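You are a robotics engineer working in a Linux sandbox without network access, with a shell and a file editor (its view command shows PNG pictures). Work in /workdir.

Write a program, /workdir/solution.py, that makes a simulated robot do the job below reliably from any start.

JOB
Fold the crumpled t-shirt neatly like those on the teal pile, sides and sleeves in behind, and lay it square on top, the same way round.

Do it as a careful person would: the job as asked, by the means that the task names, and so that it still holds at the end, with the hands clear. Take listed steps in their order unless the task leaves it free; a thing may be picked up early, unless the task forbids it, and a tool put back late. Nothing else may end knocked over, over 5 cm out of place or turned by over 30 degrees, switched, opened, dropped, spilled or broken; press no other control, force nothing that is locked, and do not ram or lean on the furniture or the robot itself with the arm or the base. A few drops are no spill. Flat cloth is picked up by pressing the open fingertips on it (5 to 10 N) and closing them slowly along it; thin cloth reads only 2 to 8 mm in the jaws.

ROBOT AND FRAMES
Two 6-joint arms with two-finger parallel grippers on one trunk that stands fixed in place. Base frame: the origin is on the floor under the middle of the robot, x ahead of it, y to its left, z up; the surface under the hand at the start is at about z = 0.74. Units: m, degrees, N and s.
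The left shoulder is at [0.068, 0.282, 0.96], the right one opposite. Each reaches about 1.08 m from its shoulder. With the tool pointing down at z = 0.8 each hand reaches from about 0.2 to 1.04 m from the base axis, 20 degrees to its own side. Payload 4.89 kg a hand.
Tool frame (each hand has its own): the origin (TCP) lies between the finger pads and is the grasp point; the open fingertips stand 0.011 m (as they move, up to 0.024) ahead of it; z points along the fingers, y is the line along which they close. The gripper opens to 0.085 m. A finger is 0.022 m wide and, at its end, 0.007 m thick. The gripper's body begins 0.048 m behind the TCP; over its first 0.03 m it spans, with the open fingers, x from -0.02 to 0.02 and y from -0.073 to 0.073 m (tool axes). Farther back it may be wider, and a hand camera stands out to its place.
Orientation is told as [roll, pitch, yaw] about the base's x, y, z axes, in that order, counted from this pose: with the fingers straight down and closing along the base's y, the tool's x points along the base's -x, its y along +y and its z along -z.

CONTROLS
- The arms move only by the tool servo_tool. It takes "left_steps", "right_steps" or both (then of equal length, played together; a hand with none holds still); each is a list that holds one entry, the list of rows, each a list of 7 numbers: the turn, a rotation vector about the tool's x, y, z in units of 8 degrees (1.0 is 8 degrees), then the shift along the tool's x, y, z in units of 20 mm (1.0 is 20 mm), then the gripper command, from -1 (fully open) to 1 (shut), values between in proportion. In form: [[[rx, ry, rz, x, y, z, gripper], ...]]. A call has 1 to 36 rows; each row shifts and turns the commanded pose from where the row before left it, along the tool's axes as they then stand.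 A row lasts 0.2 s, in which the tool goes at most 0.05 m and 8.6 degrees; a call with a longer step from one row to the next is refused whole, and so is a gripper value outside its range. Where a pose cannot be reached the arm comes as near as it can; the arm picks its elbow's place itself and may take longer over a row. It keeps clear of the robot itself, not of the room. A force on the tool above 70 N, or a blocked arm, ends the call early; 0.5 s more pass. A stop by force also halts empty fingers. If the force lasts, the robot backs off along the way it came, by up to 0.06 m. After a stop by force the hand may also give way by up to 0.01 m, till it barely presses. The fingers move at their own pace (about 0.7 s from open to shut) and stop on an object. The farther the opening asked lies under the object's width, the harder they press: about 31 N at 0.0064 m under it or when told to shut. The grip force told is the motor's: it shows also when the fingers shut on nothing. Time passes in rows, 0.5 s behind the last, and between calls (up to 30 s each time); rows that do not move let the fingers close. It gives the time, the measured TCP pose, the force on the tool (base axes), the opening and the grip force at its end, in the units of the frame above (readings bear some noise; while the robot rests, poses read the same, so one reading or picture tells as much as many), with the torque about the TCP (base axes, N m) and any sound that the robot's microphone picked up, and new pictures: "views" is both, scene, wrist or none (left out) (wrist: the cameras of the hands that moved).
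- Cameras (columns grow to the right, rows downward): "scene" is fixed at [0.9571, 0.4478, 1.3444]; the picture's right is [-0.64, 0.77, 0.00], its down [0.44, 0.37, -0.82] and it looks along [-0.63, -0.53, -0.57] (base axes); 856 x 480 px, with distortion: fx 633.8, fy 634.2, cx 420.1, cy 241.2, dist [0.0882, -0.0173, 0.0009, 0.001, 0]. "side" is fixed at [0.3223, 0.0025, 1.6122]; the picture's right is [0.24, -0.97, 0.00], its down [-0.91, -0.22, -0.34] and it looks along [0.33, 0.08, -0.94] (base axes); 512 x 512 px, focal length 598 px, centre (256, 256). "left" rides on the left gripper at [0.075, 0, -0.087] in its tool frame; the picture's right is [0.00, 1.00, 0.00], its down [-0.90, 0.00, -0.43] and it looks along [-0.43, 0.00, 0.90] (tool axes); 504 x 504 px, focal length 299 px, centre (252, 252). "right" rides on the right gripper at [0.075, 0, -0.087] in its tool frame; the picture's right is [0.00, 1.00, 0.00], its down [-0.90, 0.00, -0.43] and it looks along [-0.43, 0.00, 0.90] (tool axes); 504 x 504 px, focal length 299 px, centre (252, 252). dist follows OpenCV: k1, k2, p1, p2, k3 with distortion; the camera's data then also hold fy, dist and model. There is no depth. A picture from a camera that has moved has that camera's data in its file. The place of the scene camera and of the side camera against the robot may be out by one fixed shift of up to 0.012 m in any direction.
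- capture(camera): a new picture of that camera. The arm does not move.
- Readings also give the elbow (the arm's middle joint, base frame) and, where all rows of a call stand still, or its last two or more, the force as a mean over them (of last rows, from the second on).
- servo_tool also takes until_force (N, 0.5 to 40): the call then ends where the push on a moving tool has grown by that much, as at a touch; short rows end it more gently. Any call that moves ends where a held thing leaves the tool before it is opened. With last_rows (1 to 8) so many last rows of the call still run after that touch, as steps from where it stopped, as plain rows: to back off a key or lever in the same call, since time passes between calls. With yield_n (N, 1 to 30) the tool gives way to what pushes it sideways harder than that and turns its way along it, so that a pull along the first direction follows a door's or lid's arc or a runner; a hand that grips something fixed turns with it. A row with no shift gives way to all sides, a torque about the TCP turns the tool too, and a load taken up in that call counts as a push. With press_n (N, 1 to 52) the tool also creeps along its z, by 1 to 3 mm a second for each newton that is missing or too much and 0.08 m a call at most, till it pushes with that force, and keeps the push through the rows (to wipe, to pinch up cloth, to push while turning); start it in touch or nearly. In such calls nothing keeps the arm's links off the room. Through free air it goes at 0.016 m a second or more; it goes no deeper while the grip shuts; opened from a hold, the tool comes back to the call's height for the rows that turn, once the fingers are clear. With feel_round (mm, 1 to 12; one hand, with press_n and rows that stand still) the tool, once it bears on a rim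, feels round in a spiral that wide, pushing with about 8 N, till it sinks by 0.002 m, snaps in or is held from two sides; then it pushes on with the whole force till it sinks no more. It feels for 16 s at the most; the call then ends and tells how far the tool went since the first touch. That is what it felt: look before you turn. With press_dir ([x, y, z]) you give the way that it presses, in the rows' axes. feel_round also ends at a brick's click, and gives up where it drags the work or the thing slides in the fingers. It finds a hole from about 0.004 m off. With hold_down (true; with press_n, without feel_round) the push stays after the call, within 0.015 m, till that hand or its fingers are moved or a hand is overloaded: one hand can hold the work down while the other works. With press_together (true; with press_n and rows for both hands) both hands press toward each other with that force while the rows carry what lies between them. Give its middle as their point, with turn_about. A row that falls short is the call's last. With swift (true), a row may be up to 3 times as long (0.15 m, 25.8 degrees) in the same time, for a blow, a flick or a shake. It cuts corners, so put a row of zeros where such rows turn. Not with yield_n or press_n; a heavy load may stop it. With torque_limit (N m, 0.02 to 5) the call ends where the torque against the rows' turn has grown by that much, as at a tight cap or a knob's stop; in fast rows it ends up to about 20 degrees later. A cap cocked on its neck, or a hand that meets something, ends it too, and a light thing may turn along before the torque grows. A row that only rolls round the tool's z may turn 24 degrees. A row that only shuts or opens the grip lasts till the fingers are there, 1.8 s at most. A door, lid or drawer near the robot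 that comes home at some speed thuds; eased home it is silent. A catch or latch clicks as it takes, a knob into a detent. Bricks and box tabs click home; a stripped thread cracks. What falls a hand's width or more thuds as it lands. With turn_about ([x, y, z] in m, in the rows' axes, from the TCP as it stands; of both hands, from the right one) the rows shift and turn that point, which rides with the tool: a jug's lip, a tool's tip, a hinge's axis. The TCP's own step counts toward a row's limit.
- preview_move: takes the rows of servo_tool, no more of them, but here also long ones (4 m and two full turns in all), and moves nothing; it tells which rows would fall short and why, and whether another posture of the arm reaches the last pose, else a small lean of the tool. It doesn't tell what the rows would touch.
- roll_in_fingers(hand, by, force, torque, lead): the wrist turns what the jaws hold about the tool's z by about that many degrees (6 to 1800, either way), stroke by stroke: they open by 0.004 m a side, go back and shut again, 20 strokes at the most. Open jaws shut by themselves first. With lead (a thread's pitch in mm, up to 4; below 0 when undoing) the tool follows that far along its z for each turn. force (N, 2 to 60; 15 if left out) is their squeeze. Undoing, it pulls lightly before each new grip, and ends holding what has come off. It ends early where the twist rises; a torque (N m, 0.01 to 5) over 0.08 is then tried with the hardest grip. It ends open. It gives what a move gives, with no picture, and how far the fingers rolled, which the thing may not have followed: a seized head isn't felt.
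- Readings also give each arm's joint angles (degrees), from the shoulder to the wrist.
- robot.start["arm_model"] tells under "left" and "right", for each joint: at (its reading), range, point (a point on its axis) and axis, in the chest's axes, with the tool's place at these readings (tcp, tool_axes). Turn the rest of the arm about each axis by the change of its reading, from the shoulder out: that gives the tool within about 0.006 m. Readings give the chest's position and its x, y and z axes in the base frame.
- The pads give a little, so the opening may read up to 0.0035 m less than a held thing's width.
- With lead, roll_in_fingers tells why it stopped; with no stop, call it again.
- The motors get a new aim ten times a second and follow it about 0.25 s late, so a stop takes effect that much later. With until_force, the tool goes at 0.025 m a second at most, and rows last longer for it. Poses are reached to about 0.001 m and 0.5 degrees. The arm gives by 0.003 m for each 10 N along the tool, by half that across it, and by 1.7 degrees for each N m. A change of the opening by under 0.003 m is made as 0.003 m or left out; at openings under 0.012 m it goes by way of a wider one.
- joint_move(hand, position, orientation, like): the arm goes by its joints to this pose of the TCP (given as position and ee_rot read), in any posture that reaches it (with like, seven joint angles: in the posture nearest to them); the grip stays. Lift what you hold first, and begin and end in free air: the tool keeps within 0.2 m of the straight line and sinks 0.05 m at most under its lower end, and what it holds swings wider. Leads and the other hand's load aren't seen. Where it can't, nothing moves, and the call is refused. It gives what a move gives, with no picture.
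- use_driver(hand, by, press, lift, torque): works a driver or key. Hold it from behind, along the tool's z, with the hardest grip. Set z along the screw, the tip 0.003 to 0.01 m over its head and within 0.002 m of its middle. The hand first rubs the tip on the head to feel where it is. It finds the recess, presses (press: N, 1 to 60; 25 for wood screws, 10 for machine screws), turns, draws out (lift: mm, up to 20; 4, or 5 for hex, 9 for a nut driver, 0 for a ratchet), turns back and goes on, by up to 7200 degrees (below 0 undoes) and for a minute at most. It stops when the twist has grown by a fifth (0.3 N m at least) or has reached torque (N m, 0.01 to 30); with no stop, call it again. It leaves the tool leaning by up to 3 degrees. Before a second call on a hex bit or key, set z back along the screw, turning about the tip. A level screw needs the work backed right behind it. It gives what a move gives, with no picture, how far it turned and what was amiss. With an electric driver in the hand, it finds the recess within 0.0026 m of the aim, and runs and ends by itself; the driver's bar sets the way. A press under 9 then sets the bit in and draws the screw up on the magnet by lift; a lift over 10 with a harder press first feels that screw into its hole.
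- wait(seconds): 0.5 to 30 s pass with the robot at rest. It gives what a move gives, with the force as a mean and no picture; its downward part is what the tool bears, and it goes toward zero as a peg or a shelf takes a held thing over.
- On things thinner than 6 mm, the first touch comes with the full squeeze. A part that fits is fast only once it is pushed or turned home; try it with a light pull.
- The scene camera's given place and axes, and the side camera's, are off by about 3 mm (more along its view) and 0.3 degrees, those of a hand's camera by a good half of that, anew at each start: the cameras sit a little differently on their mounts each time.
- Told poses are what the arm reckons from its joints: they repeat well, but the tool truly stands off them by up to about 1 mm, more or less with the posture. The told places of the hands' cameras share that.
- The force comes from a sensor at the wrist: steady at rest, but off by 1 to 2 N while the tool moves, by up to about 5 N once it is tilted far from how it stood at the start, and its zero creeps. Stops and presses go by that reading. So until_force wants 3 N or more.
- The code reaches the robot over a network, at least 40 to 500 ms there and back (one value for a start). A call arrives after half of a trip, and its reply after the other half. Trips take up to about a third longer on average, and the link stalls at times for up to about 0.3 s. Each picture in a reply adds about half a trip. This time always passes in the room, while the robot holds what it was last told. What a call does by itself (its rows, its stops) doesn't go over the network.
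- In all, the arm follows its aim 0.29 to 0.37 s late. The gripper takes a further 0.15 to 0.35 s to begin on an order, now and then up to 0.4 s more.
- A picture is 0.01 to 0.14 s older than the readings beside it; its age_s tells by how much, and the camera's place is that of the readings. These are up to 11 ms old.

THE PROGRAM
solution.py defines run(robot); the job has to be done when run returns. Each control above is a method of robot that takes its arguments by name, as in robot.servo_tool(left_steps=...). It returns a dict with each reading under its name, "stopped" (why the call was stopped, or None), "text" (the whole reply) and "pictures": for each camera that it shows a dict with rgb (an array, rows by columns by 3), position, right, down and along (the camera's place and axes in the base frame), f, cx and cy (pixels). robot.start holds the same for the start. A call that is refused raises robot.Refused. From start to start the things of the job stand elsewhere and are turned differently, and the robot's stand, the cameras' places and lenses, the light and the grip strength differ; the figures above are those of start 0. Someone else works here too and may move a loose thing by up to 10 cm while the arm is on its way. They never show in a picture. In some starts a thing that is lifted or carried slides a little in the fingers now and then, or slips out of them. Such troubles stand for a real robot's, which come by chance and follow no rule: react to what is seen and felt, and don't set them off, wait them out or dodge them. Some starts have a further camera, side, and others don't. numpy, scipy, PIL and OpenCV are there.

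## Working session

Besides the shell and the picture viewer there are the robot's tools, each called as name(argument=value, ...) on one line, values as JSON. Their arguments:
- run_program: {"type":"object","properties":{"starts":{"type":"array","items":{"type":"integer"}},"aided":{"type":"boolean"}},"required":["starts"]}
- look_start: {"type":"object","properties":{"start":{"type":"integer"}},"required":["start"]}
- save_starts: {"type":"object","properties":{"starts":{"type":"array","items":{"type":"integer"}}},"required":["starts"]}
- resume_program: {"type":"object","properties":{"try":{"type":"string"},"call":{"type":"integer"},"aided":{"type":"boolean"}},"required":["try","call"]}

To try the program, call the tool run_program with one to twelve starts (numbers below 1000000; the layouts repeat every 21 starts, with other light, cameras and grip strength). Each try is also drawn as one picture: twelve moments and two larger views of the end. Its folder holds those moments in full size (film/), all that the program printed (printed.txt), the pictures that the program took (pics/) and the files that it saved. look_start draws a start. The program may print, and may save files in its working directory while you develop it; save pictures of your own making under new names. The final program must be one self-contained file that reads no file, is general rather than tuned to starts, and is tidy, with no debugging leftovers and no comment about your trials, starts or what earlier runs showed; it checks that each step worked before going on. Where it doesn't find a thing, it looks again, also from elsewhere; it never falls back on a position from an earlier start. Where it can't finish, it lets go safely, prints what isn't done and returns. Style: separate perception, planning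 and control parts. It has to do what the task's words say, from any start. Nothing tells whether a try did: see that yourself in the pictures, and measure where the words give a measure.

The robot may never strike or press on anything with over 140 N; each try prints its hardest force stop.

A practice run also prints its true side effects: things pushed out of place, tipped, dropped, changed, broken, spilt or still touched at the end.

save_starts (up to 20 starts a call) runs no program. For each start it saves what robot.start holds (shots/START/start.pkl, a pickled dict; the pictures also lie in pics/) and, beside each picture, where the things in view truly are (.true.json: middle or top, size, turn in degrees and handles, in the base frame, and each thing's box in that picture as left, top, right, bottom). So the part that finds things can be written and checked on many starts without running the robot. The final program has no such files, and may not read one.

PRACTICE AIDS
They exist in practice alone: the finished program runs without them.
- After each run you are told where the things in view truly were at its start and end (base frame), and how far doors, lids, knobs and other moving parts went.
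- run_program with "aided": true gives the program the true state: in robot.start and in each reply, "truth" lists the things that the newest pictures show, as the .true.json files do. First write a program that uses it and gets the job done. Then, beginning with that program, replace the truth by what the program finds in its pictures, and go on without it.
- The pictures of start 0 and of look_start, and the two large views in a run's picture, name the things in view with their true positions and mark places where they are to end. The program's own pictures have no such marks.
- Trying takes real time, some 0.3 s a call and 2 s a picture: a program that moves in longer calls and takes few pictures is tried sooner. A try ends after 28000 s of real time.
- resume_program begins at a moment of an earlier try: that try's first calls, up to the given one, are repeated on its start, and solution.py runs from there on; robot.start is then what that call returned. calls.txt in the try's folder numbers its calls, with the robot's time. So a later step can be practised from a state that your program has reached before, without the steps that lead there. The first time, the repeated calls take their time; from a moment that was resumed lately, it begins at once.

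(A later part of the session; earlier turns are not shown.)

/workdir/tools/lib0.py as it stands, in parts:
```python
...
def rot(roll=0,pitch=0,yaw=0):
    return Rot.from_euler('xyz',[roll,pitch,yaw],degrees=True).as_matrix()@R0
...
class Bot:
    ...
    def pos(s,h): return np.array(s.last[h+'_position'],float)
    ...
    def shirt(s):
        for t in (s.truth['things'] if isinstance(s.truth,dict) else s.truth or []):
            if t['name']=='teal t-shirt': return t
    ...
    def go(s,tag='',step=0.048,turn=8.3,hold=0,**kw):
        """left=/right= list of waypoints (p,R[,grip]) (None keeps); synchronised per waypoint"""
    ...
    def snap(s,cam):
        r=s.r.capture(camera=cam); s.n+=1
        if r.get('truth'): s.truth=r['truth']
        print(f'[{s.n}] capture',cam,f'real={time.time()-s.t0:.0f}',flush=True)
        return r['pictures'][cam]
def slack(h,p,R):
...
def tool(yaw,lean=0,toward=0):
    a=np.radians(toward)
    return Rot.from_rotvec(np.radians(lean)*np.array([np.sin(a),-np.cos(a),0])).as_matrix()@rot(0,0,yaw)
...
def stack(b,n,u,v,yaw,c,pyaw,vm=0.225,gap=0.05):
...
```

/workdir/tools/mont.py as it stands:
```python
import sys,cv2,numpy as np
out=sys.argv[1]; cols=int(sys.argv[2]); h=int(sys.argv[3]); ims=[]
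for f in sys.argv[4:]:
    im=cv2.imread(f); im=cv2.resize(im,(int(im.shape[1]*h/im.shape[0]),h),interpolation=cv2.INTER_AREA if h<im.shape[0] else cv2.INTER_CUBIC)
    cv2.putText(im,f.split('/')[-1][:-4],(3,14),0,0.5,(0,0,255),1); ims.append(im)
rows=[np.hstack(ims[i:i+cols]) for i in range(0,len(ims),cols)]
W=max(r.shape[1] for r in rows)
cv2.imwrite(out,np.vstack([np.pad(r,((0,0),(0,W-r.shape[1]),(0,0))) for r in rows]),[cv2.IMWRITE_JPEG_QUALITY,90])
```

View /workdir/view/a.jpg

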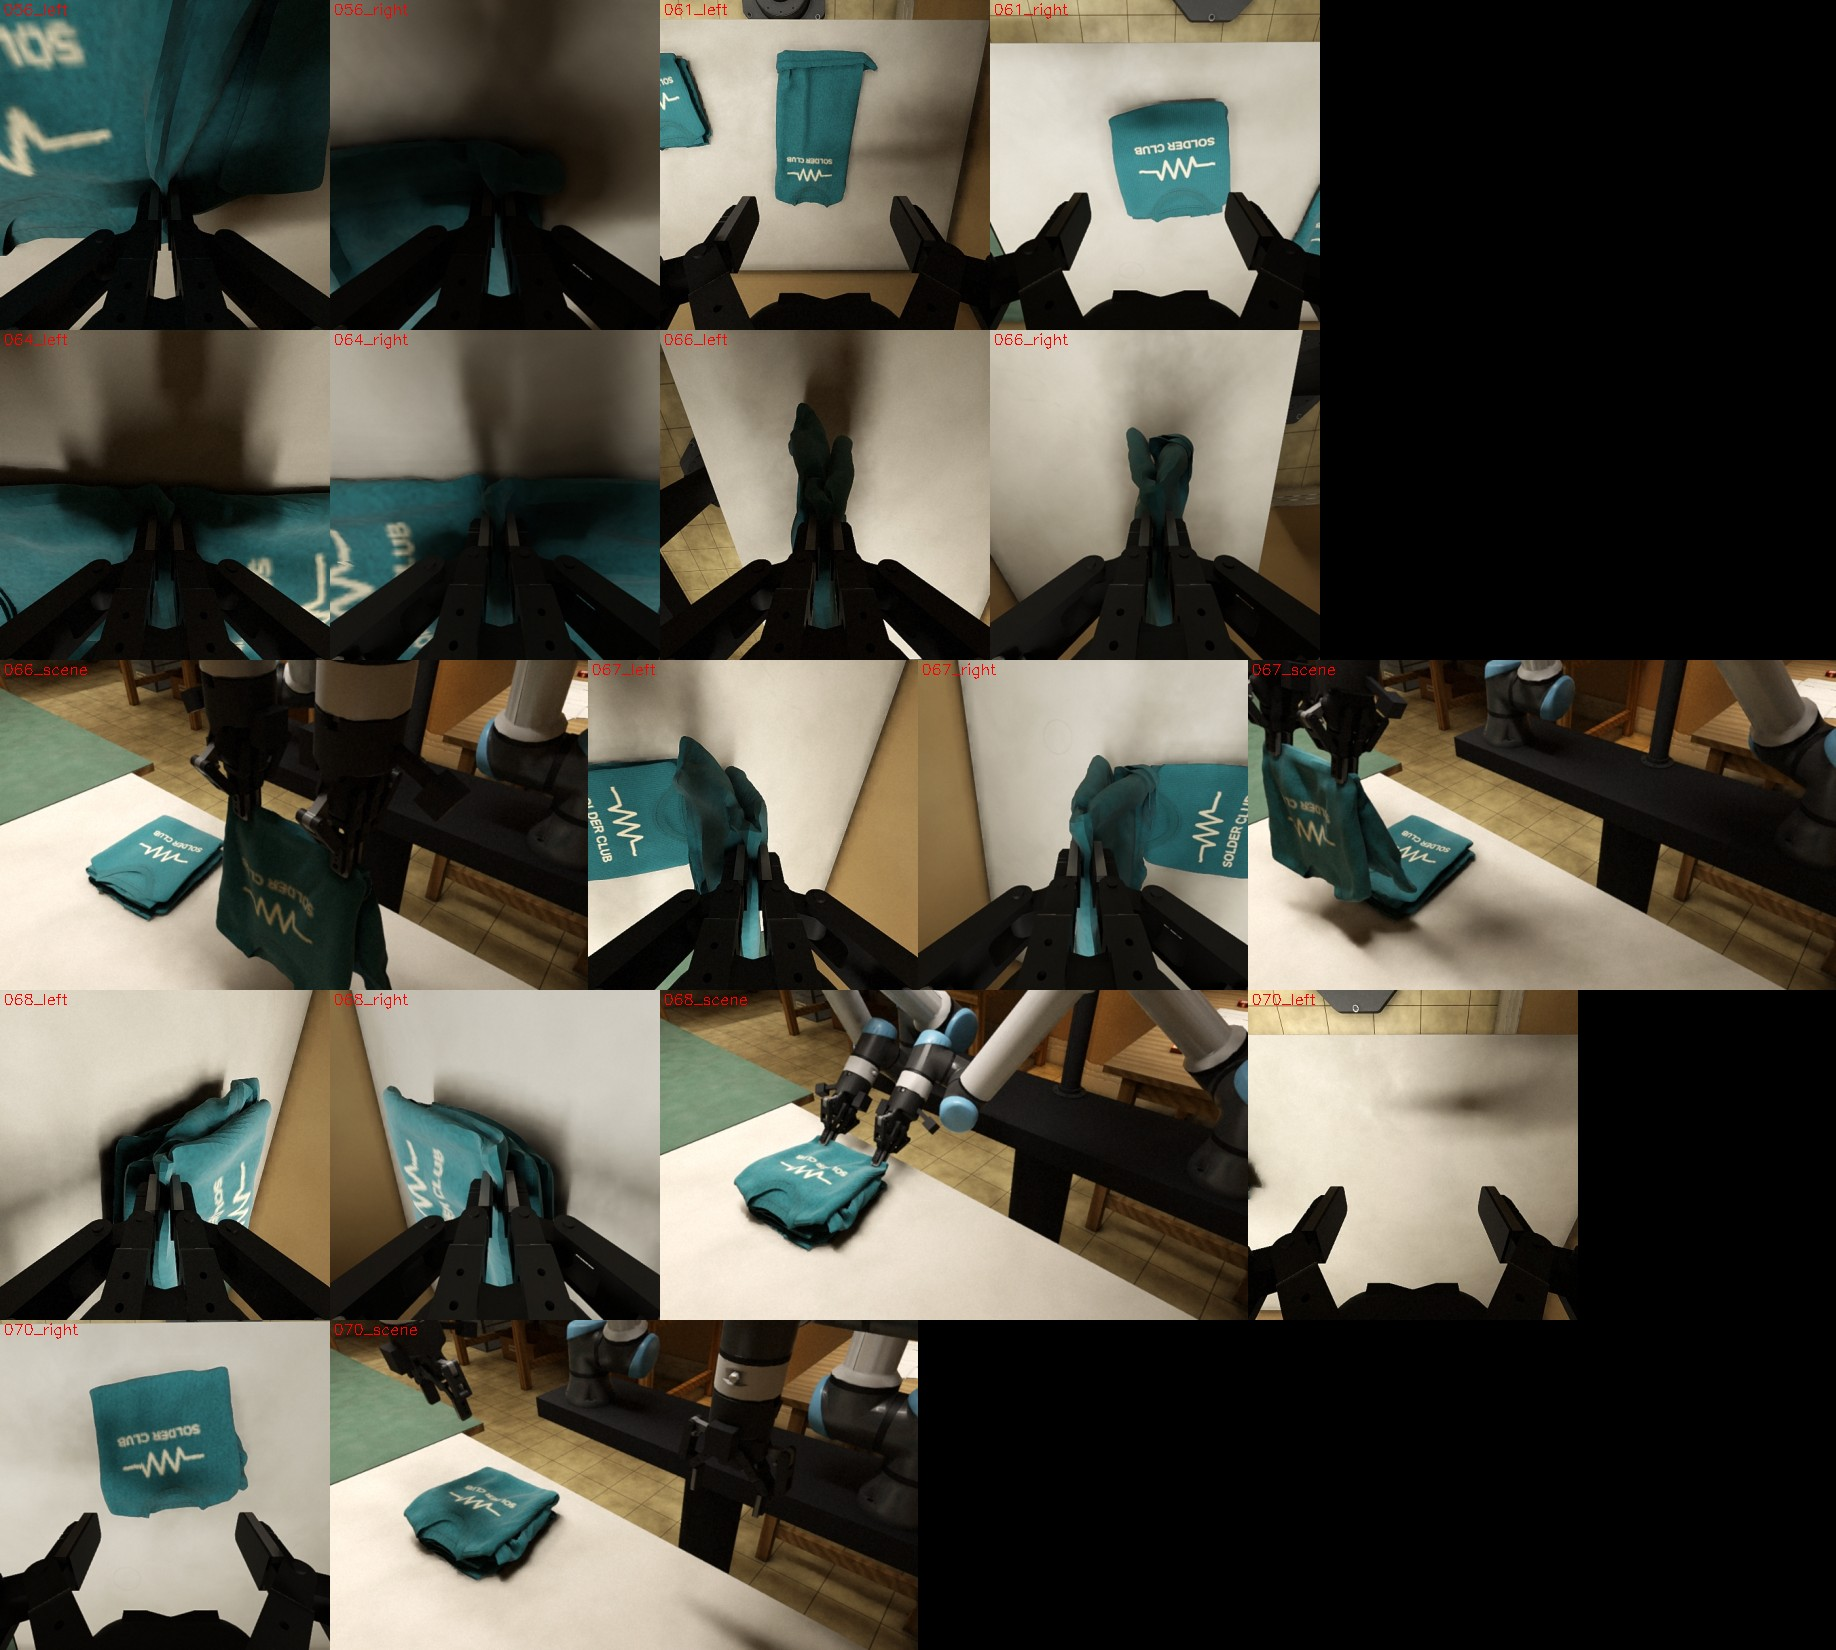

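View /workdir/runs/012_start0/film.png

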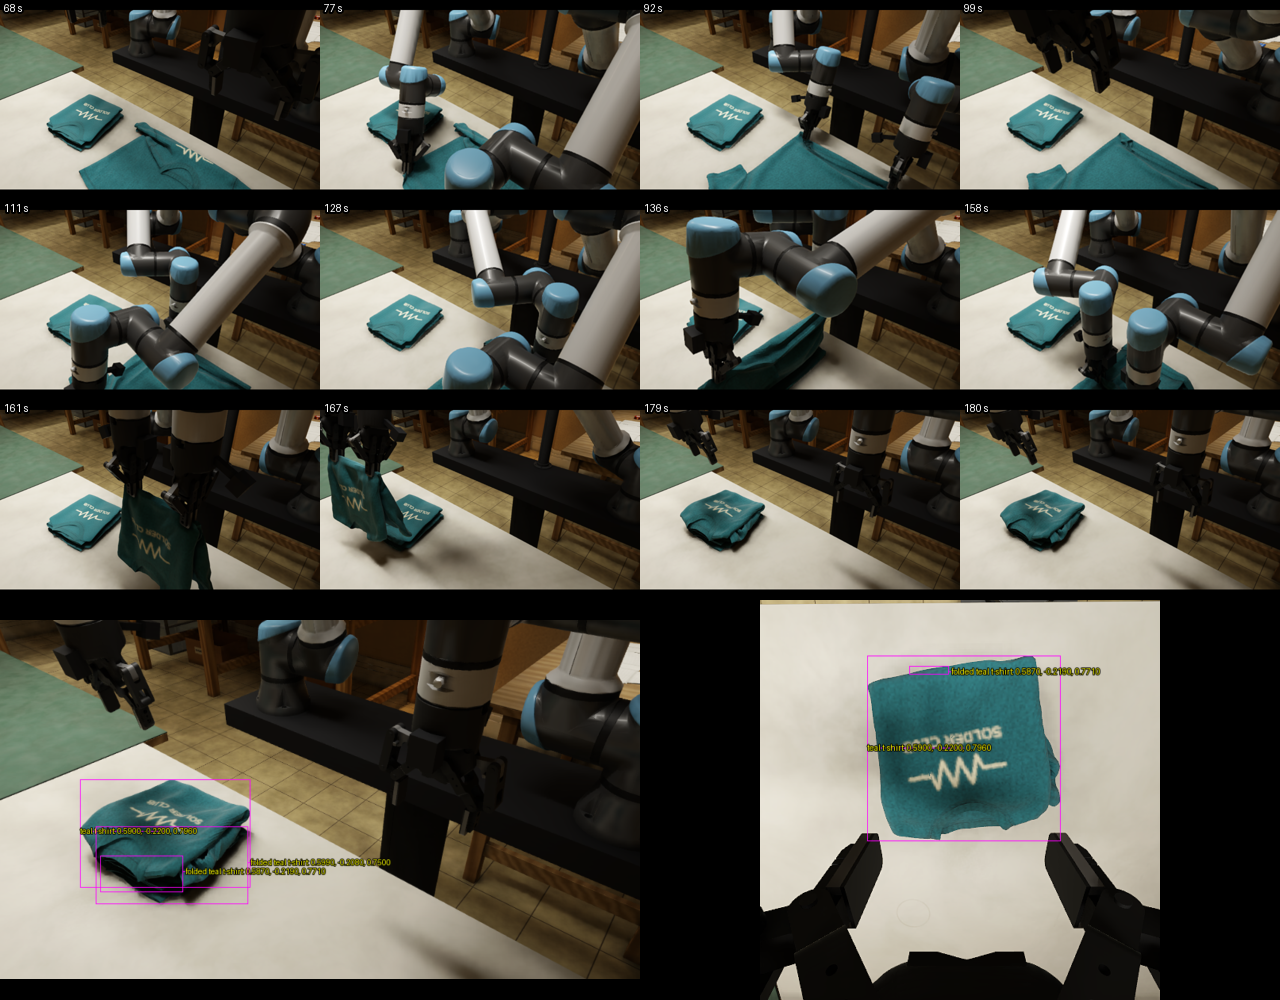

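```bash
cd /workdir; cat > tools/chain.py <<'E'
import numpy as np, cv2
def sim(rows,drag=0.0,damp=0.3,L=0.44,N=18,x0=0.3,tau=0.07,mu=0.6,T=None):
    rows=np.array(rows,float); dt=0.002; l=L/N
    p=np.stack([np.full(N+1,rows[0,0]),rows[0,1]-l*np.arange(N+1)],1); v=np.zeros_like(p)
    h=rows[0].copy(); h1=h.copy(); out=[]; T=T or 0.2*len(rows)+0.6
    for k in range(int(T/dt)):
        t=k*dt; ta=np.floor(t/0.1)*0.1
        aim=np.array([np.interp(ta,0.2*np.arange(len(rows)),rows[:,i]) for i in (0,1)])
        h1+=(aim-h1)*dt/tau; h+=(h1-h)*dt/tau
        d=np.gradient(p,axis=0); d/=np.linalg.norm(d,axis=1)[:,None]+1e-9; n=d[:,::-1]*[1,-1]
        vn=(v*n).sum(1)[:,None]
        v+=dt*(np.array([0,-9.81])-damp*v-drag*np.abs(vn)*vn*n)
        q=p+dt*v; q[0]=h
        for it in range(14):
            for s in (0,1):
                i=np.arange(s,N,2); e=q[i+1]-q[i]; m=np.linalg.norm(e,axis=1)[:,None]; c=e*(1-l/m)/2
                q[i]+=c; q[i+1]-=c; q[0]=h
        pen=np.where((q[:,0]>x0)&(q[:,1]<0.742)&(p[:,1]>0.73),0.742-q[:,1],0)
        q[:,1]+=pen; dx=q[:,0]-p[:,0]; q[:,0]-=np.sign(dx)*np.minimum(abs(dx),mu*pen)
        v=(q-p)/dt; p=q
        if k%50==0: out.append(p.copy())
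    return out
def draw(out):
    im=np.full((330,460,3),255,np.uint8)
    for i,p in enumerate(out):
        c=cv2.applyColorMap(np.uint8([[255*i/len(out)]]),cv2.COLORMAP_JET)[0,0].tolist()
        cv2.polylines(im,[np.int32(np.stack([(p[:,0]-0.25)*450,(1.4-p[:,1])*450],1))],False,c,1,cv2.LINE_AA)
    cv2.putText(im,f'tip {out[-1][-1,0]:.2f} max {max(p[:,0].max() for p in out):.2f}',(5,15),0,0.5,(0,0,0),1)
    return im
if __name__=='__main__':
    V={'old':[(0.40,1.30),(0.48,1.30),(0.60,1.30),(0.71,1.27),(0.76,1.2),(0.72,1.07),(0.63,0.95),(0.55,0.86),(0.50,0.81),(0.47,0.785),(0.45,0.775)],
       'a':[(0.40,1.24),(0.53,1.24),(0.66,1.24),(0.78,1.22),(0.78,1.10),(0.74,0.97),(0.66,0.86),(0.60,0.80),(0.56,0.78)],
       'b':[(0.38,1.24),(0.52,1.24),(0.66,1.24),(0.78,1.18),(0.76,1.04),(0.71,0.90),(0.62,0.80),(0.56,0.78)],
       'c':[(0.48,1.22),(0.58,1.22),(0.68,1.22),(0.78,1.22),(0.78,1.14),(0.74,1.02),(0.66,0.90),(0.60,0.82),(0.56,0.78)]}
    cv2.imwrite('view/a.jpg',np.vstack([np.hstack([draw(sim(r,d)) for r in V.values()]) for d in (0,1.5,4)]))
E
time python3 tools/chain.py; grep -E "TRUTH|fling" runs/006_start0/printed.txt | cut -c1-260; tail -3 runs/004_start0/printed.txt | cut -c1-300; grep stretch runs/004_start0/printed.txt | cut -c1-300
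```

```text
TRUTH [[0.51, 0.401, 1.277], [0.523, 0.083, 1.277], [0.531, 0.012, 0.946], [0.493, 0.376, 0.889]] neck [0.469, 0.2, 0.845] open 0.17 top 1.29
[5] fling t=87.5 real=104 l [0.4517, 0.3814, 0.7752] [-25.2, -0.1, 89.9] F[-0.1, -0.2, -1.0] gap 0.0036 30.4 | r [0.4507, 0.078, 0.7754] [-25.0, 0.4, 90.0] F[1.0, 0.9, 0.3] gap 0.0032 31.0 
TRUTH [[0.464, 0.402, 0.756], [0.472, 0.077, 0.757], [0.764, -0.045, 0.758], [0.819, 0.38, 0.759]] neck [0.727, 0.195, 0.742] open 0.74 top 0.77
TRUTH [[0.457, 0.398, 0.751], [0.479, 0.076, 0.748], [0.764, -0.045, 0.758], [0.819, 0.38, 0.758]] neck [0.727, 0.195, 0.742] open 0.75 top 0.77
[8] open t=60.4 real=158 l [0.7398, 0.4696, 1.2832] [-12.6, 0.2, 89.9] F[-0.6, 0.7, -0.4] gap 0.034 0.1 | r [0.7253, -0.013, 1.2578] [-10.5, -0.2, 90.3] F[0.5, 0.6, -0.3] gap 0.0344 0.0 
{'name': 'teal t-shirt', 'centre': [0.741, 0.13, 0.759], 'corners': [[0.734, 0.396, 0.749], [0.766, -0.108, 0.754], [0.827, -0.094, 0.743], [0.748, 0.397, 0.745]], 'top_z': 0.798, 'own_corners': [[0.729, 0.264, 0.741], [0.723, -0.026, 0.741], [0.769, -0.093, 0.741], [0.748, 0.397, 0.745]], 'lies_ope
[9] capture side real=158 {'name': 'teal t-shirt', 'centre': [0.741, 0.13, 0.759], 'corners': [[0.734, 0.396, 0.749], [0.766, -0.108, 0.754], [0.827, -0.094, 0.743], [0.748, 0.397, 0.745]], 'top_z': 0.798, 'own_corners': [[0.729, 0.264, 0.741], [0.723, -0.026, 0.741], [0.769, -0.093, 0.741], [0.748,
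[5] stretch t=54.5 real=125 l [0.6199, 0.4176, 1.2794] [0.0, 0.2, 89.8] F[-0.7, -1.7, 0.2] gap 0.0032 30.7 | r [0.6208, -0.0581, 1.2796] [0.0, -0.3, 90.0] F[0.3, 2.0, -0.4] gap 0.0072 9.6 stopped in row 18 (right hand): the force on the tool changed by as much as was asked; the commanded pose now li
real	0m10.161s
user	0m9.935s
sys	0m0.069s
```

View /workdir/view/a.jpg

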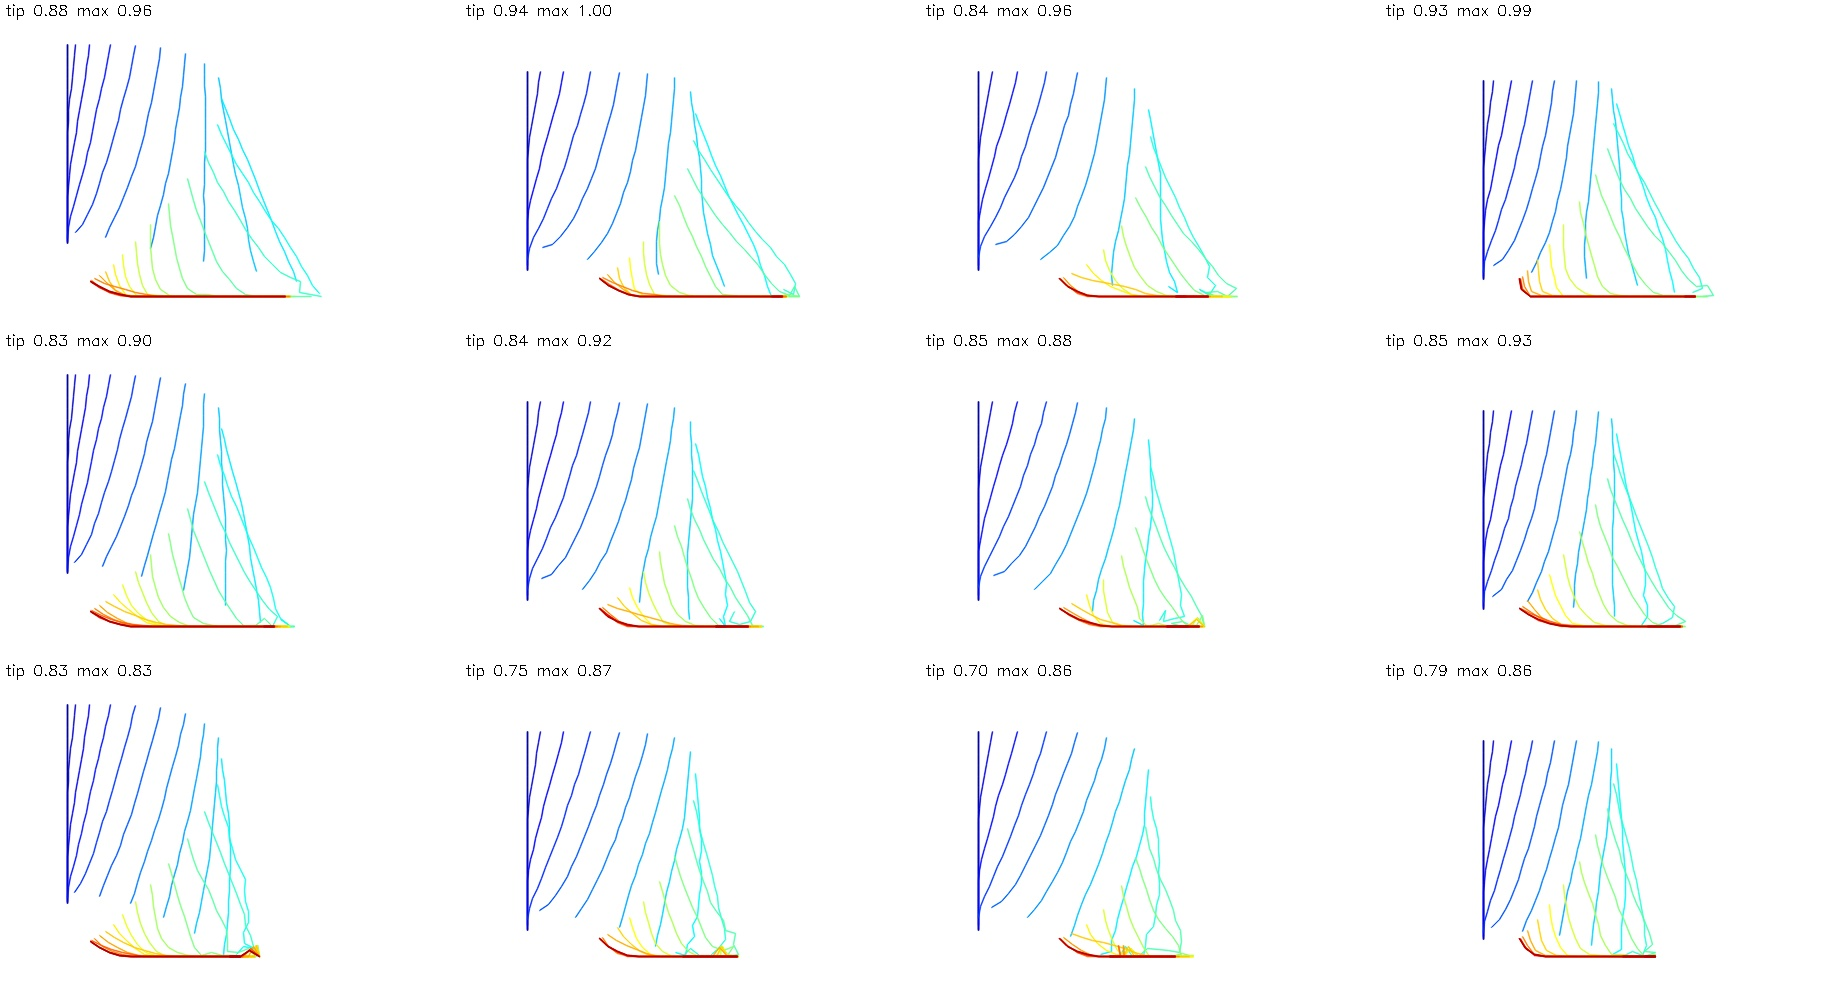

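```bash
cd /workdir; cat > tools/e11.py <<'E'
import re
def run(robot):
    b=Bot(robot); print(time.time())
    b.go('look',left=([0.55,0.36,1.3],rot(0,0,0),-1),right=([0.55,-0.26,1.3],rot(0,0,0),-1),views='wrist')
    T=b.truth['things'] if isinstance(b.truth,dict) else b.truth
    print(T)
    sh=b.shirt()
    if abs(sh['centre'][0]-0.633)<0.002:
        print(robot.start['arm_model'])
        for h,ys,yaw in (('left',(0.45,0.3,0.1,-0.1,-0.25),-90),('right',(-0.45,-0.3,-0.1,0.1,0.3),90)):
            for y in ys:
                for lean in (0,25,45):
                    p,R=b.pos(h),b.R(h); rows=[]
                    Q=tool(yaw,lean,0)
                    for q in [np.array([0.55,y,1.0])]+[np.array([0.56-0.01*i,y,0.80]) for i in range(34)]:
                        rows.append([*map(float,Rot.from_matrix(R.T@Q).as_rotvec(degrees=True)/8),*map(float,R.T@(q-p)/0.02),-1.0]); p,R=q,Q
                    r=robot.preview_move(**{h+'_steps':[rows]})
                    print('PREVIEW',h,y,lean,{k:v for k,v in r.items() if k not in('text','pictures')} if lean==0 and y==ys[0] else '',r['text'][:330].replace('\n',' '))
    print(time.time())
E
cat tools/lib0.py tools/e11.py > solution.py
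```

```text
(no output)
```

run_program(starts=[0,2,4,5,6,8,11,17], aided=true)

```text
start 0: the program ran to its end; ended at 14 s after 31 calls; force stops 0; side effects: none; picture: runs/013_start0/film.png
truly, at the start (base frame, m): teal t-shirt middle [0.633, 0.031, 0.766], its own corners (two of the hem, then the upper outer ends) [[0.579, 0.006, 0.746], [0.603, 0.054, 0.742], [0.644, -0.002, 0.741], [0.627, 0.177, 0.747]], the middle of its top edge [0.672, 0.071, 0.742], 20% lying open; folded teal t-shirt middle [0.587, -0.219, 0.771], turned -82.0 degrees; folded teal t-shirt middle [0.599, -0.207, 0.75], turned -84.0 degrees
truly, at the end (base frame, m): teal t-shirt middle [0.633, 0.031, 0.766], its own corners (two of the hem, then the upper outer ends) [[0.579, 0.006, 0.746], [0.603, 0.054, 0.742], [0.644, -0.002, 0.741], [0.627, 0.177, 0.747]], the middle of its top edge [0.672, 0.071, 0.742], 20% lying open
ow 17, 18, 19, 20, 21, 22, 23, 24, 25, 26, 27, 28, 29, 30, 31, 32, 33, 34, 35 (row 17: the arm would meet the robot's body; short by 0.004 m and 0.0 degrees; no clear posture reaches the last pose from here; it does with the tool turned by [-10.0, 11.0, -4.0] degrees about the base axes)
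PREVIEW right -0.3 45  right hand would fall short: row 13, 14, 15, 16, 17, 18, 19, 20, 21, 22, 23, 24, 25, 26, 27, 28, 29, 30, 31, 32, 33, 34, 35 (row 13: the arm would meet the robot's body; short by 0.008 m and 0.0 degrees; no clear posture reaches the last pose from here)
PREVIEW right -0.1 0  every row is in reach
PREVIEW right -0.1 25  right hand would fall short: row 35 (row 35: the arm would meet the robot's body; short by 0.013 m and 0.0 degrees; no clear posture reaches the last pose from here; it does with the tool turned by [-10.0, 11.0, -4.0] degrees about the base axes)
PREVIEW right -0.1 45  right hand would fall short: row 32, 33, 34, 35 (row 32: the arm would meet the robot's body; short by 0.004 m and 0.0 degrees; no clear posture reaches the last pose from here; it does with the tool turned by [0.0, 30.0, 0.0] degrees about the base axes)
PREVIEW right 0.1 0  every row is in reach
PREVIEW right 0.1 25  right hand would fall short: row 34, 35 (row 34: the arm would meet the robot's body; short by 0.004 m and 0.0 degrees; no clear posture reaches the last pose from here; it does with the tool turned by [-10.0, 11.0, -4.0] degrees about the base axes)
PREVIEW right 0.1 45  right hand would fall short: row 32, 33, 34, 35 (row 32: the arm would meet the robot's body; short by 0.005 m and 0.0 degrees; no clear posture reaches the last pose from here; it does with the tool turned by [0.0, 30.0, 0.0] degrees about the base axes)
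PREVIEW right 0.3 0  right hand would fall short: row 1, 2 (row 1: the arm would meet the other arm; short by 0.04 m and 6.0 degrees; another posture of the arm reaches the last pose)
PREVIEW right 0.3 25  right hand would fall short: row 27, 28, 29, 30, 31, 32, 33, 34, 35 (row 27: the arm would meet the other arm; short by 0.012 m and 0.0 degrees; no clear posture reaches the last pose from here; it does with the tool turned by [0.0, 30.0, 0.0] degrees about the base axes)
PREVIEW right 0.3 45  right hand would fall short: row 19, 20, 21, 22, 23, 24, 25, 26, 27, 28, 29, 30, 31, 32, 33, 34, 35 (row 19: the arm would meet the other arm; short by 0.008 m and 0.0 degrees; no clear posture reaches the last pose from here)
1798344830.6696563

start 2: the program ran to its end; ended at 2 s after 1 calls; force stops 0; side effects: none; picture: runs/013_start2/film.png
truly, at the start (base frame, m): teal t-shirt middle [0.518, 0.02, 0.766], its own corners (two of the hem, then the upper outer ends) [[0.463, -0.004, 0.746], [0.489, 0.044, 0.742], [0.528, -0.013, 0.741], [0.515, 0.166, 0.747]], the middle of its top edge [0.557, 0.059, 0.742], 21% lying open; folded teal t-shirt middle [0.505, -0.364, 0.771], turned -70.0 degrees; folded teal t-shirt middle [0.514, -0.353, 0.75], turned -72.0 degrees
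truly, at the end (base frame, m): teal t-shirt middle [0.518, 0.02, 0.766], its own corners (two of the hem, then the upper outer ends) [[0.463, -0.004, 0.746], [0.489, 0.044, 0.742], [0.528, -0.013, 0.741], [0.515, 0.166, 0.747]], the middle of its top edge [0.557, 0.059, 0.742], 21% lying open
1798344830.0101206
[1] look t=2.0 real=3 l [0.55, 0.3599, 1.2991] [-0.1, 0.0, 0.0] F[0.2, -0.2, -0.9] gap 0.0852 0.1 | r [0.5499, -0.26, 1.2993] [0.1, -0.1, 0.0] F[0.2, -0.5, 0.2] gap 0.0852 0.0 
[{'name': 'teal t-shirt', 'centre': [0.518, 0.02, 0.766], 'corners': [[0.394, -0.015, 0.745], [0.526, -0.113, 0.77], [0.632, 0.056, 0.743], [0.503, 0.169, 0.748]], 'top_z': 0.82, 'own_corners': [[0.463, -0.004, 0.746], [0.489, 0.044, 0.742], [0.528, -0.013, 0.741], [0.515, 0.166, 0.747]], 'lies_open': 0.21, 'neck': [0.557, 0.059, 0.742]}]
1798344832.6547523

start 4: the program ran to its end; ended at 2 s after 1 calls; force stops 0; side effects: none; picture: runs/013_start4/film.png
truly, at the start (base frame, m): teal t-shirt middle [0.853, 0.307, 0.767], its own corners (two of the hem, then the upper outer ends) [[0.796, 0.289, 0.746], [0.826, 0.333, 0.742], [0.859, 0.273, 0.741], [0.865, 0.453, 0.747]], the middle of its top edge [0.896, 0.341, 0.742], 20% lying open
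truly, at the end (base frame, m): teal t-shirt middle [0.853, 0.307, 0.767], its own corners (two of the hem, then the upper outer ends) [[0.796, 0.289, 0.746], [0.826, 0.333, 0.742], [0.859, 0.273, 0.741], [0.865, 0.453, 0.747]], the middle of its top edge [0.896, 0.341, 0.742], 20% lying open
1798344811.7848177
[1] look t=2.4 real=3 l [0.5503, 0.3597, 1.2998] [0.1, -0.1, 0.3] F[-0.9, 0.3, 0.0] gap 0.0853 0.0 | r [0.5493, -0.2604, 1.2999] [0.2, -0.1, 0.1] F[0.5, 0.3, 0.3] gap 0.0853 0.1 
[{'name': 'teal t-shirt', 'centre': [0.853, 0.307, 0.767], 'corners': [[0.726, 0.285, 0.745], [0.859, 0.177, 0.776], [0.971, 0.331, 0.743], [0.854, 0.457, 0.748]], 'top_z': 0.821, 'own_corners': [[0.796, 0.289, 0.746], [0.826, 0.333, 0.742], [0.859, 0.273, 0.741], [0.865, 0.453, 0.747]], 'lies_open': 0.2, 'neck': [0.896, 0.341, 0.742]}]
1798344814.3936753

start 5: the program ran to its end; ended at 2 s after 1 calls; force stops 0; side effects: none; picture: runs/013_start5/film.png
truly, at the start (base frame, m): teal t-shirt middle [0.613, -0.003, 0.766], its own corners (two of the hem, then the upper outer ends) [[0.568, -0.043, 0.746], [0.578, 0.01, 0.742], [0.633, -0.032, 0.741], [0.565, 0.135, 0.747]], the middle of its top edge [0.639, 0.046, 0.742], 21% lying open; folded teal t-shirt middle [0.637, -0.415, 0.771], turned -98.0 degrees; folded teal t-shirt middle [0.646, -0.419, 0.75], turned -100.0 degrees
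truly, at the end (base frame, m): teal t-shirt middle [0.613, -0.003, 0.766], its own corners (two of the hem, then the upper outer ends) [[0.568, -0.043, 0.746], [0.578, 0.01, 0.742], [0.633, -0.032, 0.741], [0.565, 0.135, 0.747]], the middle of its top edge [0.639, 0.046, 0.742], 21% lying open
1798344812.35001
[1] look t=2.2 real=2 l [0.5499, 0.3598, 1.2988] [-0.1, -0.1, 0.0] F[0.1, -0.5, -0.4] gap 0.0851 0.0 | r [0.5497, -0.2599, 1.2993] [-0.1, -0.2, 0.1] F[0.1, 0.0, 0.0] gap 0.0851 0.1 
[{'name': 'teal t-shirt', 'centre': [0.613, -0.003, 0.766], 'corners': [[0.506, -0.075, 0.745], [0.662, -0.127, 0.77], [0.711, 0.067, 0.743], [0.553, 0.134, 0.748]], 'top_z': 0.82, 'own_corners': [[0.568, -0.043, 0.746], [0.578, 0.01, 0.742], [0.633, -0.032, 0.741], [0.565, 0.135, 0.747]], 'lies_open': 0.21, 'neck': [0.639, 0.046, 0.742]}]
1798344814.679079

start 6: the program ran to its end; ended at 4 s after 1 calls; force stops 0; side effects: none; picture: runs/013_start6/film.png
truly, at the start (base frame, m): teal t-shirt middle [0.777, 0.442, 0.766], its own corners (two of the hem, then the upper outer ends) [[0.726, 0.412, 0.746], [0.746, 0.462, 0.742], [0.791, 0.41, 0.741], [0.758, 0.587, 0.747]], the middle of its top edge [0.813, 0.485, 0.742], 20% lying open; folded teal t-shirt middle [0.799, 0.083, 0.771], turned -72.0 degrees
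truly, at the end (base frame, m): teal t-shirt middle [0.777, 0.442, 0.766], its own corners (two of the hem, then the upper outer ends) [[0.726, 0.412, 0.746], [0.746, 0.462, 0.742], [0.791, 0.41, 0.741], [0.758, 0.587, 0.747]], the middle of its top edge [0.813, 0.485, 0.742], 20% lying open
1798344811.6974094
[1] look t=3.5 real=4 l [0.5501, 0.3607, 1.3002] [0.0, 0.0, 0.0] F[-0.1, -0.6, 0.1] gap 0.0852 0.1 | r [0.5501, -0.2586, 1.3003] [0.0, 0.0, 0.0] F[0.1, 0.7, -0.3] gap 0.0852 0.0 
[{'name': 'teal t-shirt', 'centre': [0.777, 0.442, 0.766], 'corners': [[0.658, 0.393, 0.745], [0.801, 0.31, 0.77], [0.887, 0.491, 0.743], [0.746, 0.588, 0.748]], 'top_z': 0.82, 'own_corners': [[0.726, 0.412, 0.746], [0.746, 0.462, 0.742], [0.791, 0.41, 0.741], [0.758, 0.587, 0.747]], 'lies_open': 0.2, 'neck': [0.813, 0.485, 0.742]}]
1798344815.557992

start 8: the program ran to its end; ended at 3 s after 1 calls; force stops 0; side effects: none; picture: runs/013_start8/film.png
truly, at the start (base frame, m): teal t-shirt middle [0.869, 0.24, 0.766], its own corners (two of the hem, then the upper outer ends) [[0.827, 0.196, 0.746], [0.833, 0.25, 0.742], [0.891, 0.213, 0.741], [0.808, 0.373, 0.747]], the middle of its top edge [0.89, 0.291, 0.742], 20% lying open; folded teal t-shirt middle [0.867, -0.072, 0.771], turned -97.0 degrees
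truly, at the end (base frame, m): teal t-shirt middle [0.869, 0.24, 0.766], its own corners (two of the hem, then the upper outer ends) [[0.827, 0.196, 0.746], [0.833, 0.25, 0.742], [0.891, 0.213, 0.741], [0.808, 0.373, 0.747]], the middle of its top edge [0.89, 0.291, 0.742], 20% lying open
1798344812.604452
[1] look t=2.2 real=2 l [0.5497, 0.3605, 1.2994] [0.1, -0.1, 0.0] F[0.1, -0.7, -0.2] gap 0.0851 0.0 | r [0.5497, -0.2601, 1.3001] [0.1, -0.1, 0.1] F[0.3, 0.0, 0.0] gap 0.0851 0.1 
[{'name': 'teal t-shirt', 'centre': [0.869, 0.24, 0.766], 'corners': [[0.768, 0.158, 0.745], [0.929, 0.12, 0.769], [0.959, 0.318, 0.743], [0.796, 0.37, 0.748]], 'top_z': 0.82, 'own_corners': [[0.827, 0.196, 0.746], [0.833, 0.25, 0.742], [0.891, 0.213, 0.741], [0.808, 0.373, 0.747]], 'lies_open': 0.2, 'neck': [0.89, 0.291, 0.742]}]
1798344815.0700488

start 11: the program ran to its end; ended at 2 s after 1 calls; force stops 0; side effects: none; picture: runs/013_start11/film.png
truly, at the start (base frame, m): teal t-shirt middle [0.415, 0.069, 0.766], its own corners (two of the hem, then the upper outer ends) [[0.363, 0.038, 0.746], [0.383, 0.088, 0.742], [0.429, 0.037, 0.741], [0.393, 0.213, 0.747]], the middle of its top edge [0.449, 0.112, 0.742], 20% lying open; folded teal t-shirt middle [0.517, -0.323, 0.771], turned -74.0 degrees; folded teal t-shirt middle [0.527, -0.31, 0.75], turned -77.0 degrees
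truly, at the end (base frame, m): teal t-shirt middle [0.415, 0.069, 0.766], its own corners (two of the hem, then the upper outer ends) [[0.363, 0.038, 0.746], [0.383, 0.088, 0.742], [0.429, 0.037, 0.741], [0.393, 0.213, 0.747]], the middle of its top edge [0.449, 0.112, 0.742], 20% lying open
1798344829.2448246
[1] look t=2.1 real=2 l [0.5498, 0.3597, 1.299] [0.0, -0.2, 0.1] F[0.1, 0.0, 0.1] gap 0.0853 0.0 | r [0.5501, -0.26, 1.2994] [0.2, 0.0, 0.0] F[0.8, 0.0, 0.5] gap 0.0853 0.0 
[{'name': 'teal t-shirt', 'centre': [0.415, 0.069, 0.766], 'corners': [[0.296, 0.018, 0.745], [0.44, -0.063, 0.77], [0.524, 0.119, 0.743], [0.381, 0.214, 0.748]], 'top_z': 0.82, 'own_corners': [[0.363, 0.038, 0.746], [0.383, 0.088, 0.742], [0.429, 0.037, 0.741], [0.393, 0.213, 0.747]], 'lies_open': 0.2, 'neck': [0.449, 0.112, 0.742]}]
1798344831.656342

start 17: the program ran to its end; ended at 3 s after 1 calls; force stops 0; side effects: none; picture: runs/013_start17/film.png
truly, at the start (base frame, m): teal t-shirt middle [0.829, 0.39, 0.766], its own corners (two of the hem, then the upper outer ends) [[0.78, 0.356, 0.746], [0.796, 0.408, 0.742], [0.846, 0.359, 0.741], [0.798, 0.533, 0.747]], the middle of its top edge [0.861, 0.436, 0.742], 20% lying open; folded teal t-shirt middle [0.697, 0.049, 0.771], turned -93.0 degrees; folded teal t-shirt middle [0.706, 0.049, 0.75], turned -96.0 degrees
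truly, at the end (base frame, m): teal t-shirt middle [0.829, 0.39, 0.766], its own corners (two of the hem, then the upper outer ends) [[0.78, 0.356, 0.746], [0.796, 0.408, 0.742], [0.846, 0.359, 0.741], [0.798, 0.533, 0.747]], the middle of its top edge [0.861, 0.436, 0.742], 20% lying open
1798344812.6775227
[1] look t=2.6 real=5 l [0.5504, 0.3599, 1.2991] [0.1, -0.1, 0.0] F[0.3, -0.7, -0.4] gap 0.0853 0.1 | r [0.55, -0.2601, 1.2994] [0.2, -0.1, 0.0] F[0.3, 0.3, 0.2] gap 0.0853 0.1 
[{'name': 'teal t-shirt', 'centre': [0.829, 0.39, 0.766], 'corners': [[0.714, 0.332, 0.745], [0.863, 0.261, 0.769], [0.935, 0.448, 0.743], [0.786, 0.533, 0.748]], 'top_z': 0.82, 'own_corners': [[0.78, 0.356, 0.746], [0.796, 0.408, 0.742], [0.846, 0.359, 0.741], [0.798, 0.533, 0.747]], 'lies_open': 0.2, 'neck': [0.861, 0.436, 0.742]}]
1798344817.3994453
```

```bash
cd /workdir; for d in $(ls -d runs/* | tail -8); do echo $d $(head -1 $d/printed.txt) $(tail -1 $d/printed.txt); done; grep PREVIEW runs/013_start0/printed.txt | cut -c1-260
```

```text
runs/013_start0 1798344812.65011 1798344830.6696563
runs/013_start11 1798344829.2448246 1798344831.656342
runs/013_start17 1798344812.6775227 1798344817.3994453
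runs/013_start2 1798344830.0101206 1798344832.6547523
runs/013_start4 1798344811.7848177 1798344814.3936753
runs/013_start5 1798344812.35001 1798344814.679079
runs/013_start6 1798344811.6974094 1798344815.557992
runs/013_start8 1798344812.604452 1798344815.0700488
PREVIEW left 0.45 0 {'stopped': None, 'left hand would fall short': "row 27, 28, 29, 30, 31, 32, 33, 34, 35 (row 27: the arm would meet the robot's body; short by 0.012 m and 0.0 degrees; no clear posture reaches the last pose from here; it does with the tool 
PREVIEW left 0.45 25  left hand would fall short: row 15, 16, 17, 18, 19, 20, 21, 22, 23, 24, 25, 26, 27, 28, 29, 30, 31, 32, 33, 34, 35 (row 15: the arm would meet the robot's body; short by 0.01 m and 0.0 degrees; no clear posture reaches the last pose from 
PREVIEW left 0.45 45  left hand would fall short: row 10, 11, 12, 13, 14, 15, 16, 17, 18, 19, 20, 21, 22, 23, 24, 25, 26, 27, 28, 29, 30, 31, 32, 33, 34, 35 (row 10: the arm would meet the robot's body; short by 0.008 m and 0.0 degrees; no clear posture reache
PREVIEW left 0.3 0  left hand would fall short: row 29, 30, 31, 32, 33, 34, 35 (row 29: the arm would meet the robot's body; short by 0.005 m and 0.0 degrees; another posture of the arm reaches the last pose)
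PREVIEW left 0.3 25  left hand would fall short: row 18, 19, 20, 21, 22, 23, 24, 25, 26, 27, 28, 29, 30, 31, 32, 33, 34, 35 (row 18: the arm would meet the robot's body; short by 0.013 m and 0.0 degrees; no clear posture reaches the last pose from here; it doe
PREVIEW left 0.3 45  left hand would fall short: row 13, 14, 15, 16, 17, 18, 19, 20, 21, 22, 23, 24, 25, 26, 27, 28, 29, 30, 31, 32, 33, 34, 35 (row 13: the arm would meet the robot's body; short by 0.008 m and 0.0 degrees; no clear posture reaches the last po
PREVIEW left 0.1 0  every row is in reach
PREVIEW left 0.1 25  every row is in reach
PREVIEW left 0.1 45  left hand would fall short: row 32, 33, 34, 35 (row 32: the arm would meet the robot's body; short by 0.004 m and 0.0 degrees; no clear posture reaches the last pose from here; it does with the tool turned by [0.0, 30.0, 0.0] degrees about
PREVIEW left -0.1 0  every row is in reach
PREVIEW left -0.1 25  every row is in reach
PREVIEW left -0.1 45  left hand would fall short: row 32, 33, 34, 35 (row 32: the arm would meet the robot's body; short by 0.004 m and 0.0 degrees; no clear posture reaches the last pose from here; it does with the tool turned by [0.0, 30.0, 0.0] degrees abou
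PREVIEW left -0.25 0  left hand would fall short: row 1, 2 (row 1: the arm would meet the other arm; short by 0.115 m and 15.0 degrees; another posture of the arm reaches the last pose)
PREVIEW left -0.25 25  left hand would fall short: row 31, 32, 33, 34, 35 (row 31: the arm would meet the other arm; short by 0.01 m and 0.0 degrees; no clear posture reaches the last pose from here; it does with the tool turned by [0.0, 15.0, 0.0] degrees abo
PREVIEW left -0.25 45  left hand would fall short: row 22, 23, 24, 25, 26, 27, 28, 29, 30, 31, 32, 33, 34, 35 (row 22: the arm would meet the other arm; short by 0.006 m and 0.0 degrees; no clear posture reaches the last pose from here)
PREVIEW right -0.45 0 {'stopped': None, 'right hand would fall short': "row 27, 28, 29, 30, 31, 32, 33, 34, 35 (row 27: the arm would meet the robot's body; short by 0.013 m and 0.0 degrees; no clear posture reaches the last pose from here; it does with the to
PREVIEW right -0.45 25  right hand would fall short: row 15, 16, 17, 18, 19, 20, 21, 22, 23, 24, 25, 26, 27, 28, 29, 30, 31, 32, 33, 34, 35 (row 15: the arm would meet the robot's body; short by 0.011 m and 0.0 degrees; no clear posture reaches the last pose f
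PREVIEW right -0.45 45  right hand would fall short: row 10, 11, 12, 13, 14, 15, 16, 17, 18, 19, 20, 21, 22, 23, 24, 25, 26, 27, 28, 29, 30, 31, 32, 33, 34, 35 (row 10: the arm would meet the robot's body; short by 0.008 m and 0.0 degrees; no clear posture rea
PREVIEW right -0.3 0  right hand would fall short: row 29, 30, 31, 32, 33, 34, 35 (row 29: the arm would meet the robot's body; short by 0.006 m and 0.0 degrees; another posture of the arm reaches the last pose)
PREVIEW right -0.3 25  right hand would fall short: row 17, 18, 19, 20, 21, 22, 23, 24, 25, 26, 27, 28, 29, 30, 31, 32, 33, 34, 35 (row 17: the arm would meet the robot's body; short by 0.004 m and 0.0 degrees; no clear posture reaches the last pose from here;
PREVIEW right -0.3 45  right hand would fall short: row 13, 14, 15, 16, 17, 18, 19, 20, 21, 22, 23, 24, 25, 26, 27, 28, 29, 30, 31, 32, 33, 34, 35 (row 13: the arm would meet the robot's body; short by 0.008 m and 0.0 degrees; no clear posture reaches the last
PREVIEW right -0.1 0  every row is in reach
PREVIEW right -0.1 25  right hand would fall short: row 35 (row 35: the arm would meet the robot's body; short by 0.013 m and 0.0 degrees; no clear posture reaches the last pose from here; it does with the tool turned by [-10.0, 11.0, -4.0] degrees about the b
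PREVIEW right -0.1 45  right hand would fall short: row 32, 33, 34, 35 (row 32: the arm would meet the robot's body; short by 0.004 m and 0.0 degrees; no clear posture reaches the last pose from here; it does with the tool turned by [0.0, 30.0, 0.0] degrees ab
PREVIEW right 0.1 0  every row is in reach
PREVIEW right 0.1 25  right hand would fall short: row 34, 35 (row 34: the arm would meet the robot's body; short by 0.004 m and 0.0 degrees; no clear posture reaches the last pose from here; it does with the tool turned by [-10.0, 11.0, -4.0] degrees about th
PREVIEW right 0.1 45  right hand would fall short: row 32, 33, 34, 35 (row 32: the arm would meet the robot's body; short by 0.005 m and 0.0 degrees; no clear posture reaches the last pose from here; it does with the tool turned by [0.0, 30.0, 0.0] degrees abo
PREVIEW right 0.3 0  right hand would fall short: row 1, 2 (row 1: the arm would meet the other arm; short by 0.04 m and 6.0 degrees; another posture of the arm reaches the last pose)
PREVIEW right 0.3 25  right hand would fall short: row 27, 28, 29, 30, 31, 32, 33, 34, 35 (row 27: the arm would meet the other arm; short by 0.012 m and 0.0 degrees; no clear posture reaches the last pose from here; it does with the tool turned by [0.0, 30.0,
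PREVIEW right 0.3 45  right hand would fall short: row 19, 20, 21, 22, 23, 24, 25, 26, 27, 28, 29, 30, 31, 32, 33, 34, 35 (row 19: the arm would meet the other arm; short by 0.008 m and 0.0 degrees; no clear posture reaches the last pose from here)
```

```bash
cd /workdir; python3 tools/mont.py view/a.jpg 6 300 $(for s in 0 2 4 5 6 8 11 17; do ls runs/013_start$s/pics/*right.png | tail -1;  ls runs/013_start$s/pics/*left.png | tail -1; done); ls runs/013_start2/pics; cat runs/013_start2/pics/*left.json | tail -30 | tr -d ' \n' | cut -c1-700; grep -o "'range': \[[^]]*\]" runs/013_start0/printed.txt | head -7
```

```text
000_left.json
000_left.png
000_right.json
000_right.png
000_scene.json
000_scene.png
000_side.json
000_side.png
001_left.json
001_left.png
001_right.json
001_right.png
{"position":[0.4402,0.22,1.1808],"right":[0.0012,1.0,0.0018],"down":[0.9024,-0.002,0.4308],"along":[0.4308,0.0011,-0.9024],"f":298.7,"cx":252.0,"cy":252.0,"age_s":0.115}{"position":[0.4747,0.3602,1.3858],"right":[0.0013,1.0,-0.0003],"down":[0.902,-0.001,0.4317],"along":[0.4317,-0.0009,-0.902],"f":298.7,"cx":252.0,"cy":252.0,"age_s":0.103}
'range': [[-170.0, 170.0]
'range': [[-170.0, 170.0]
```

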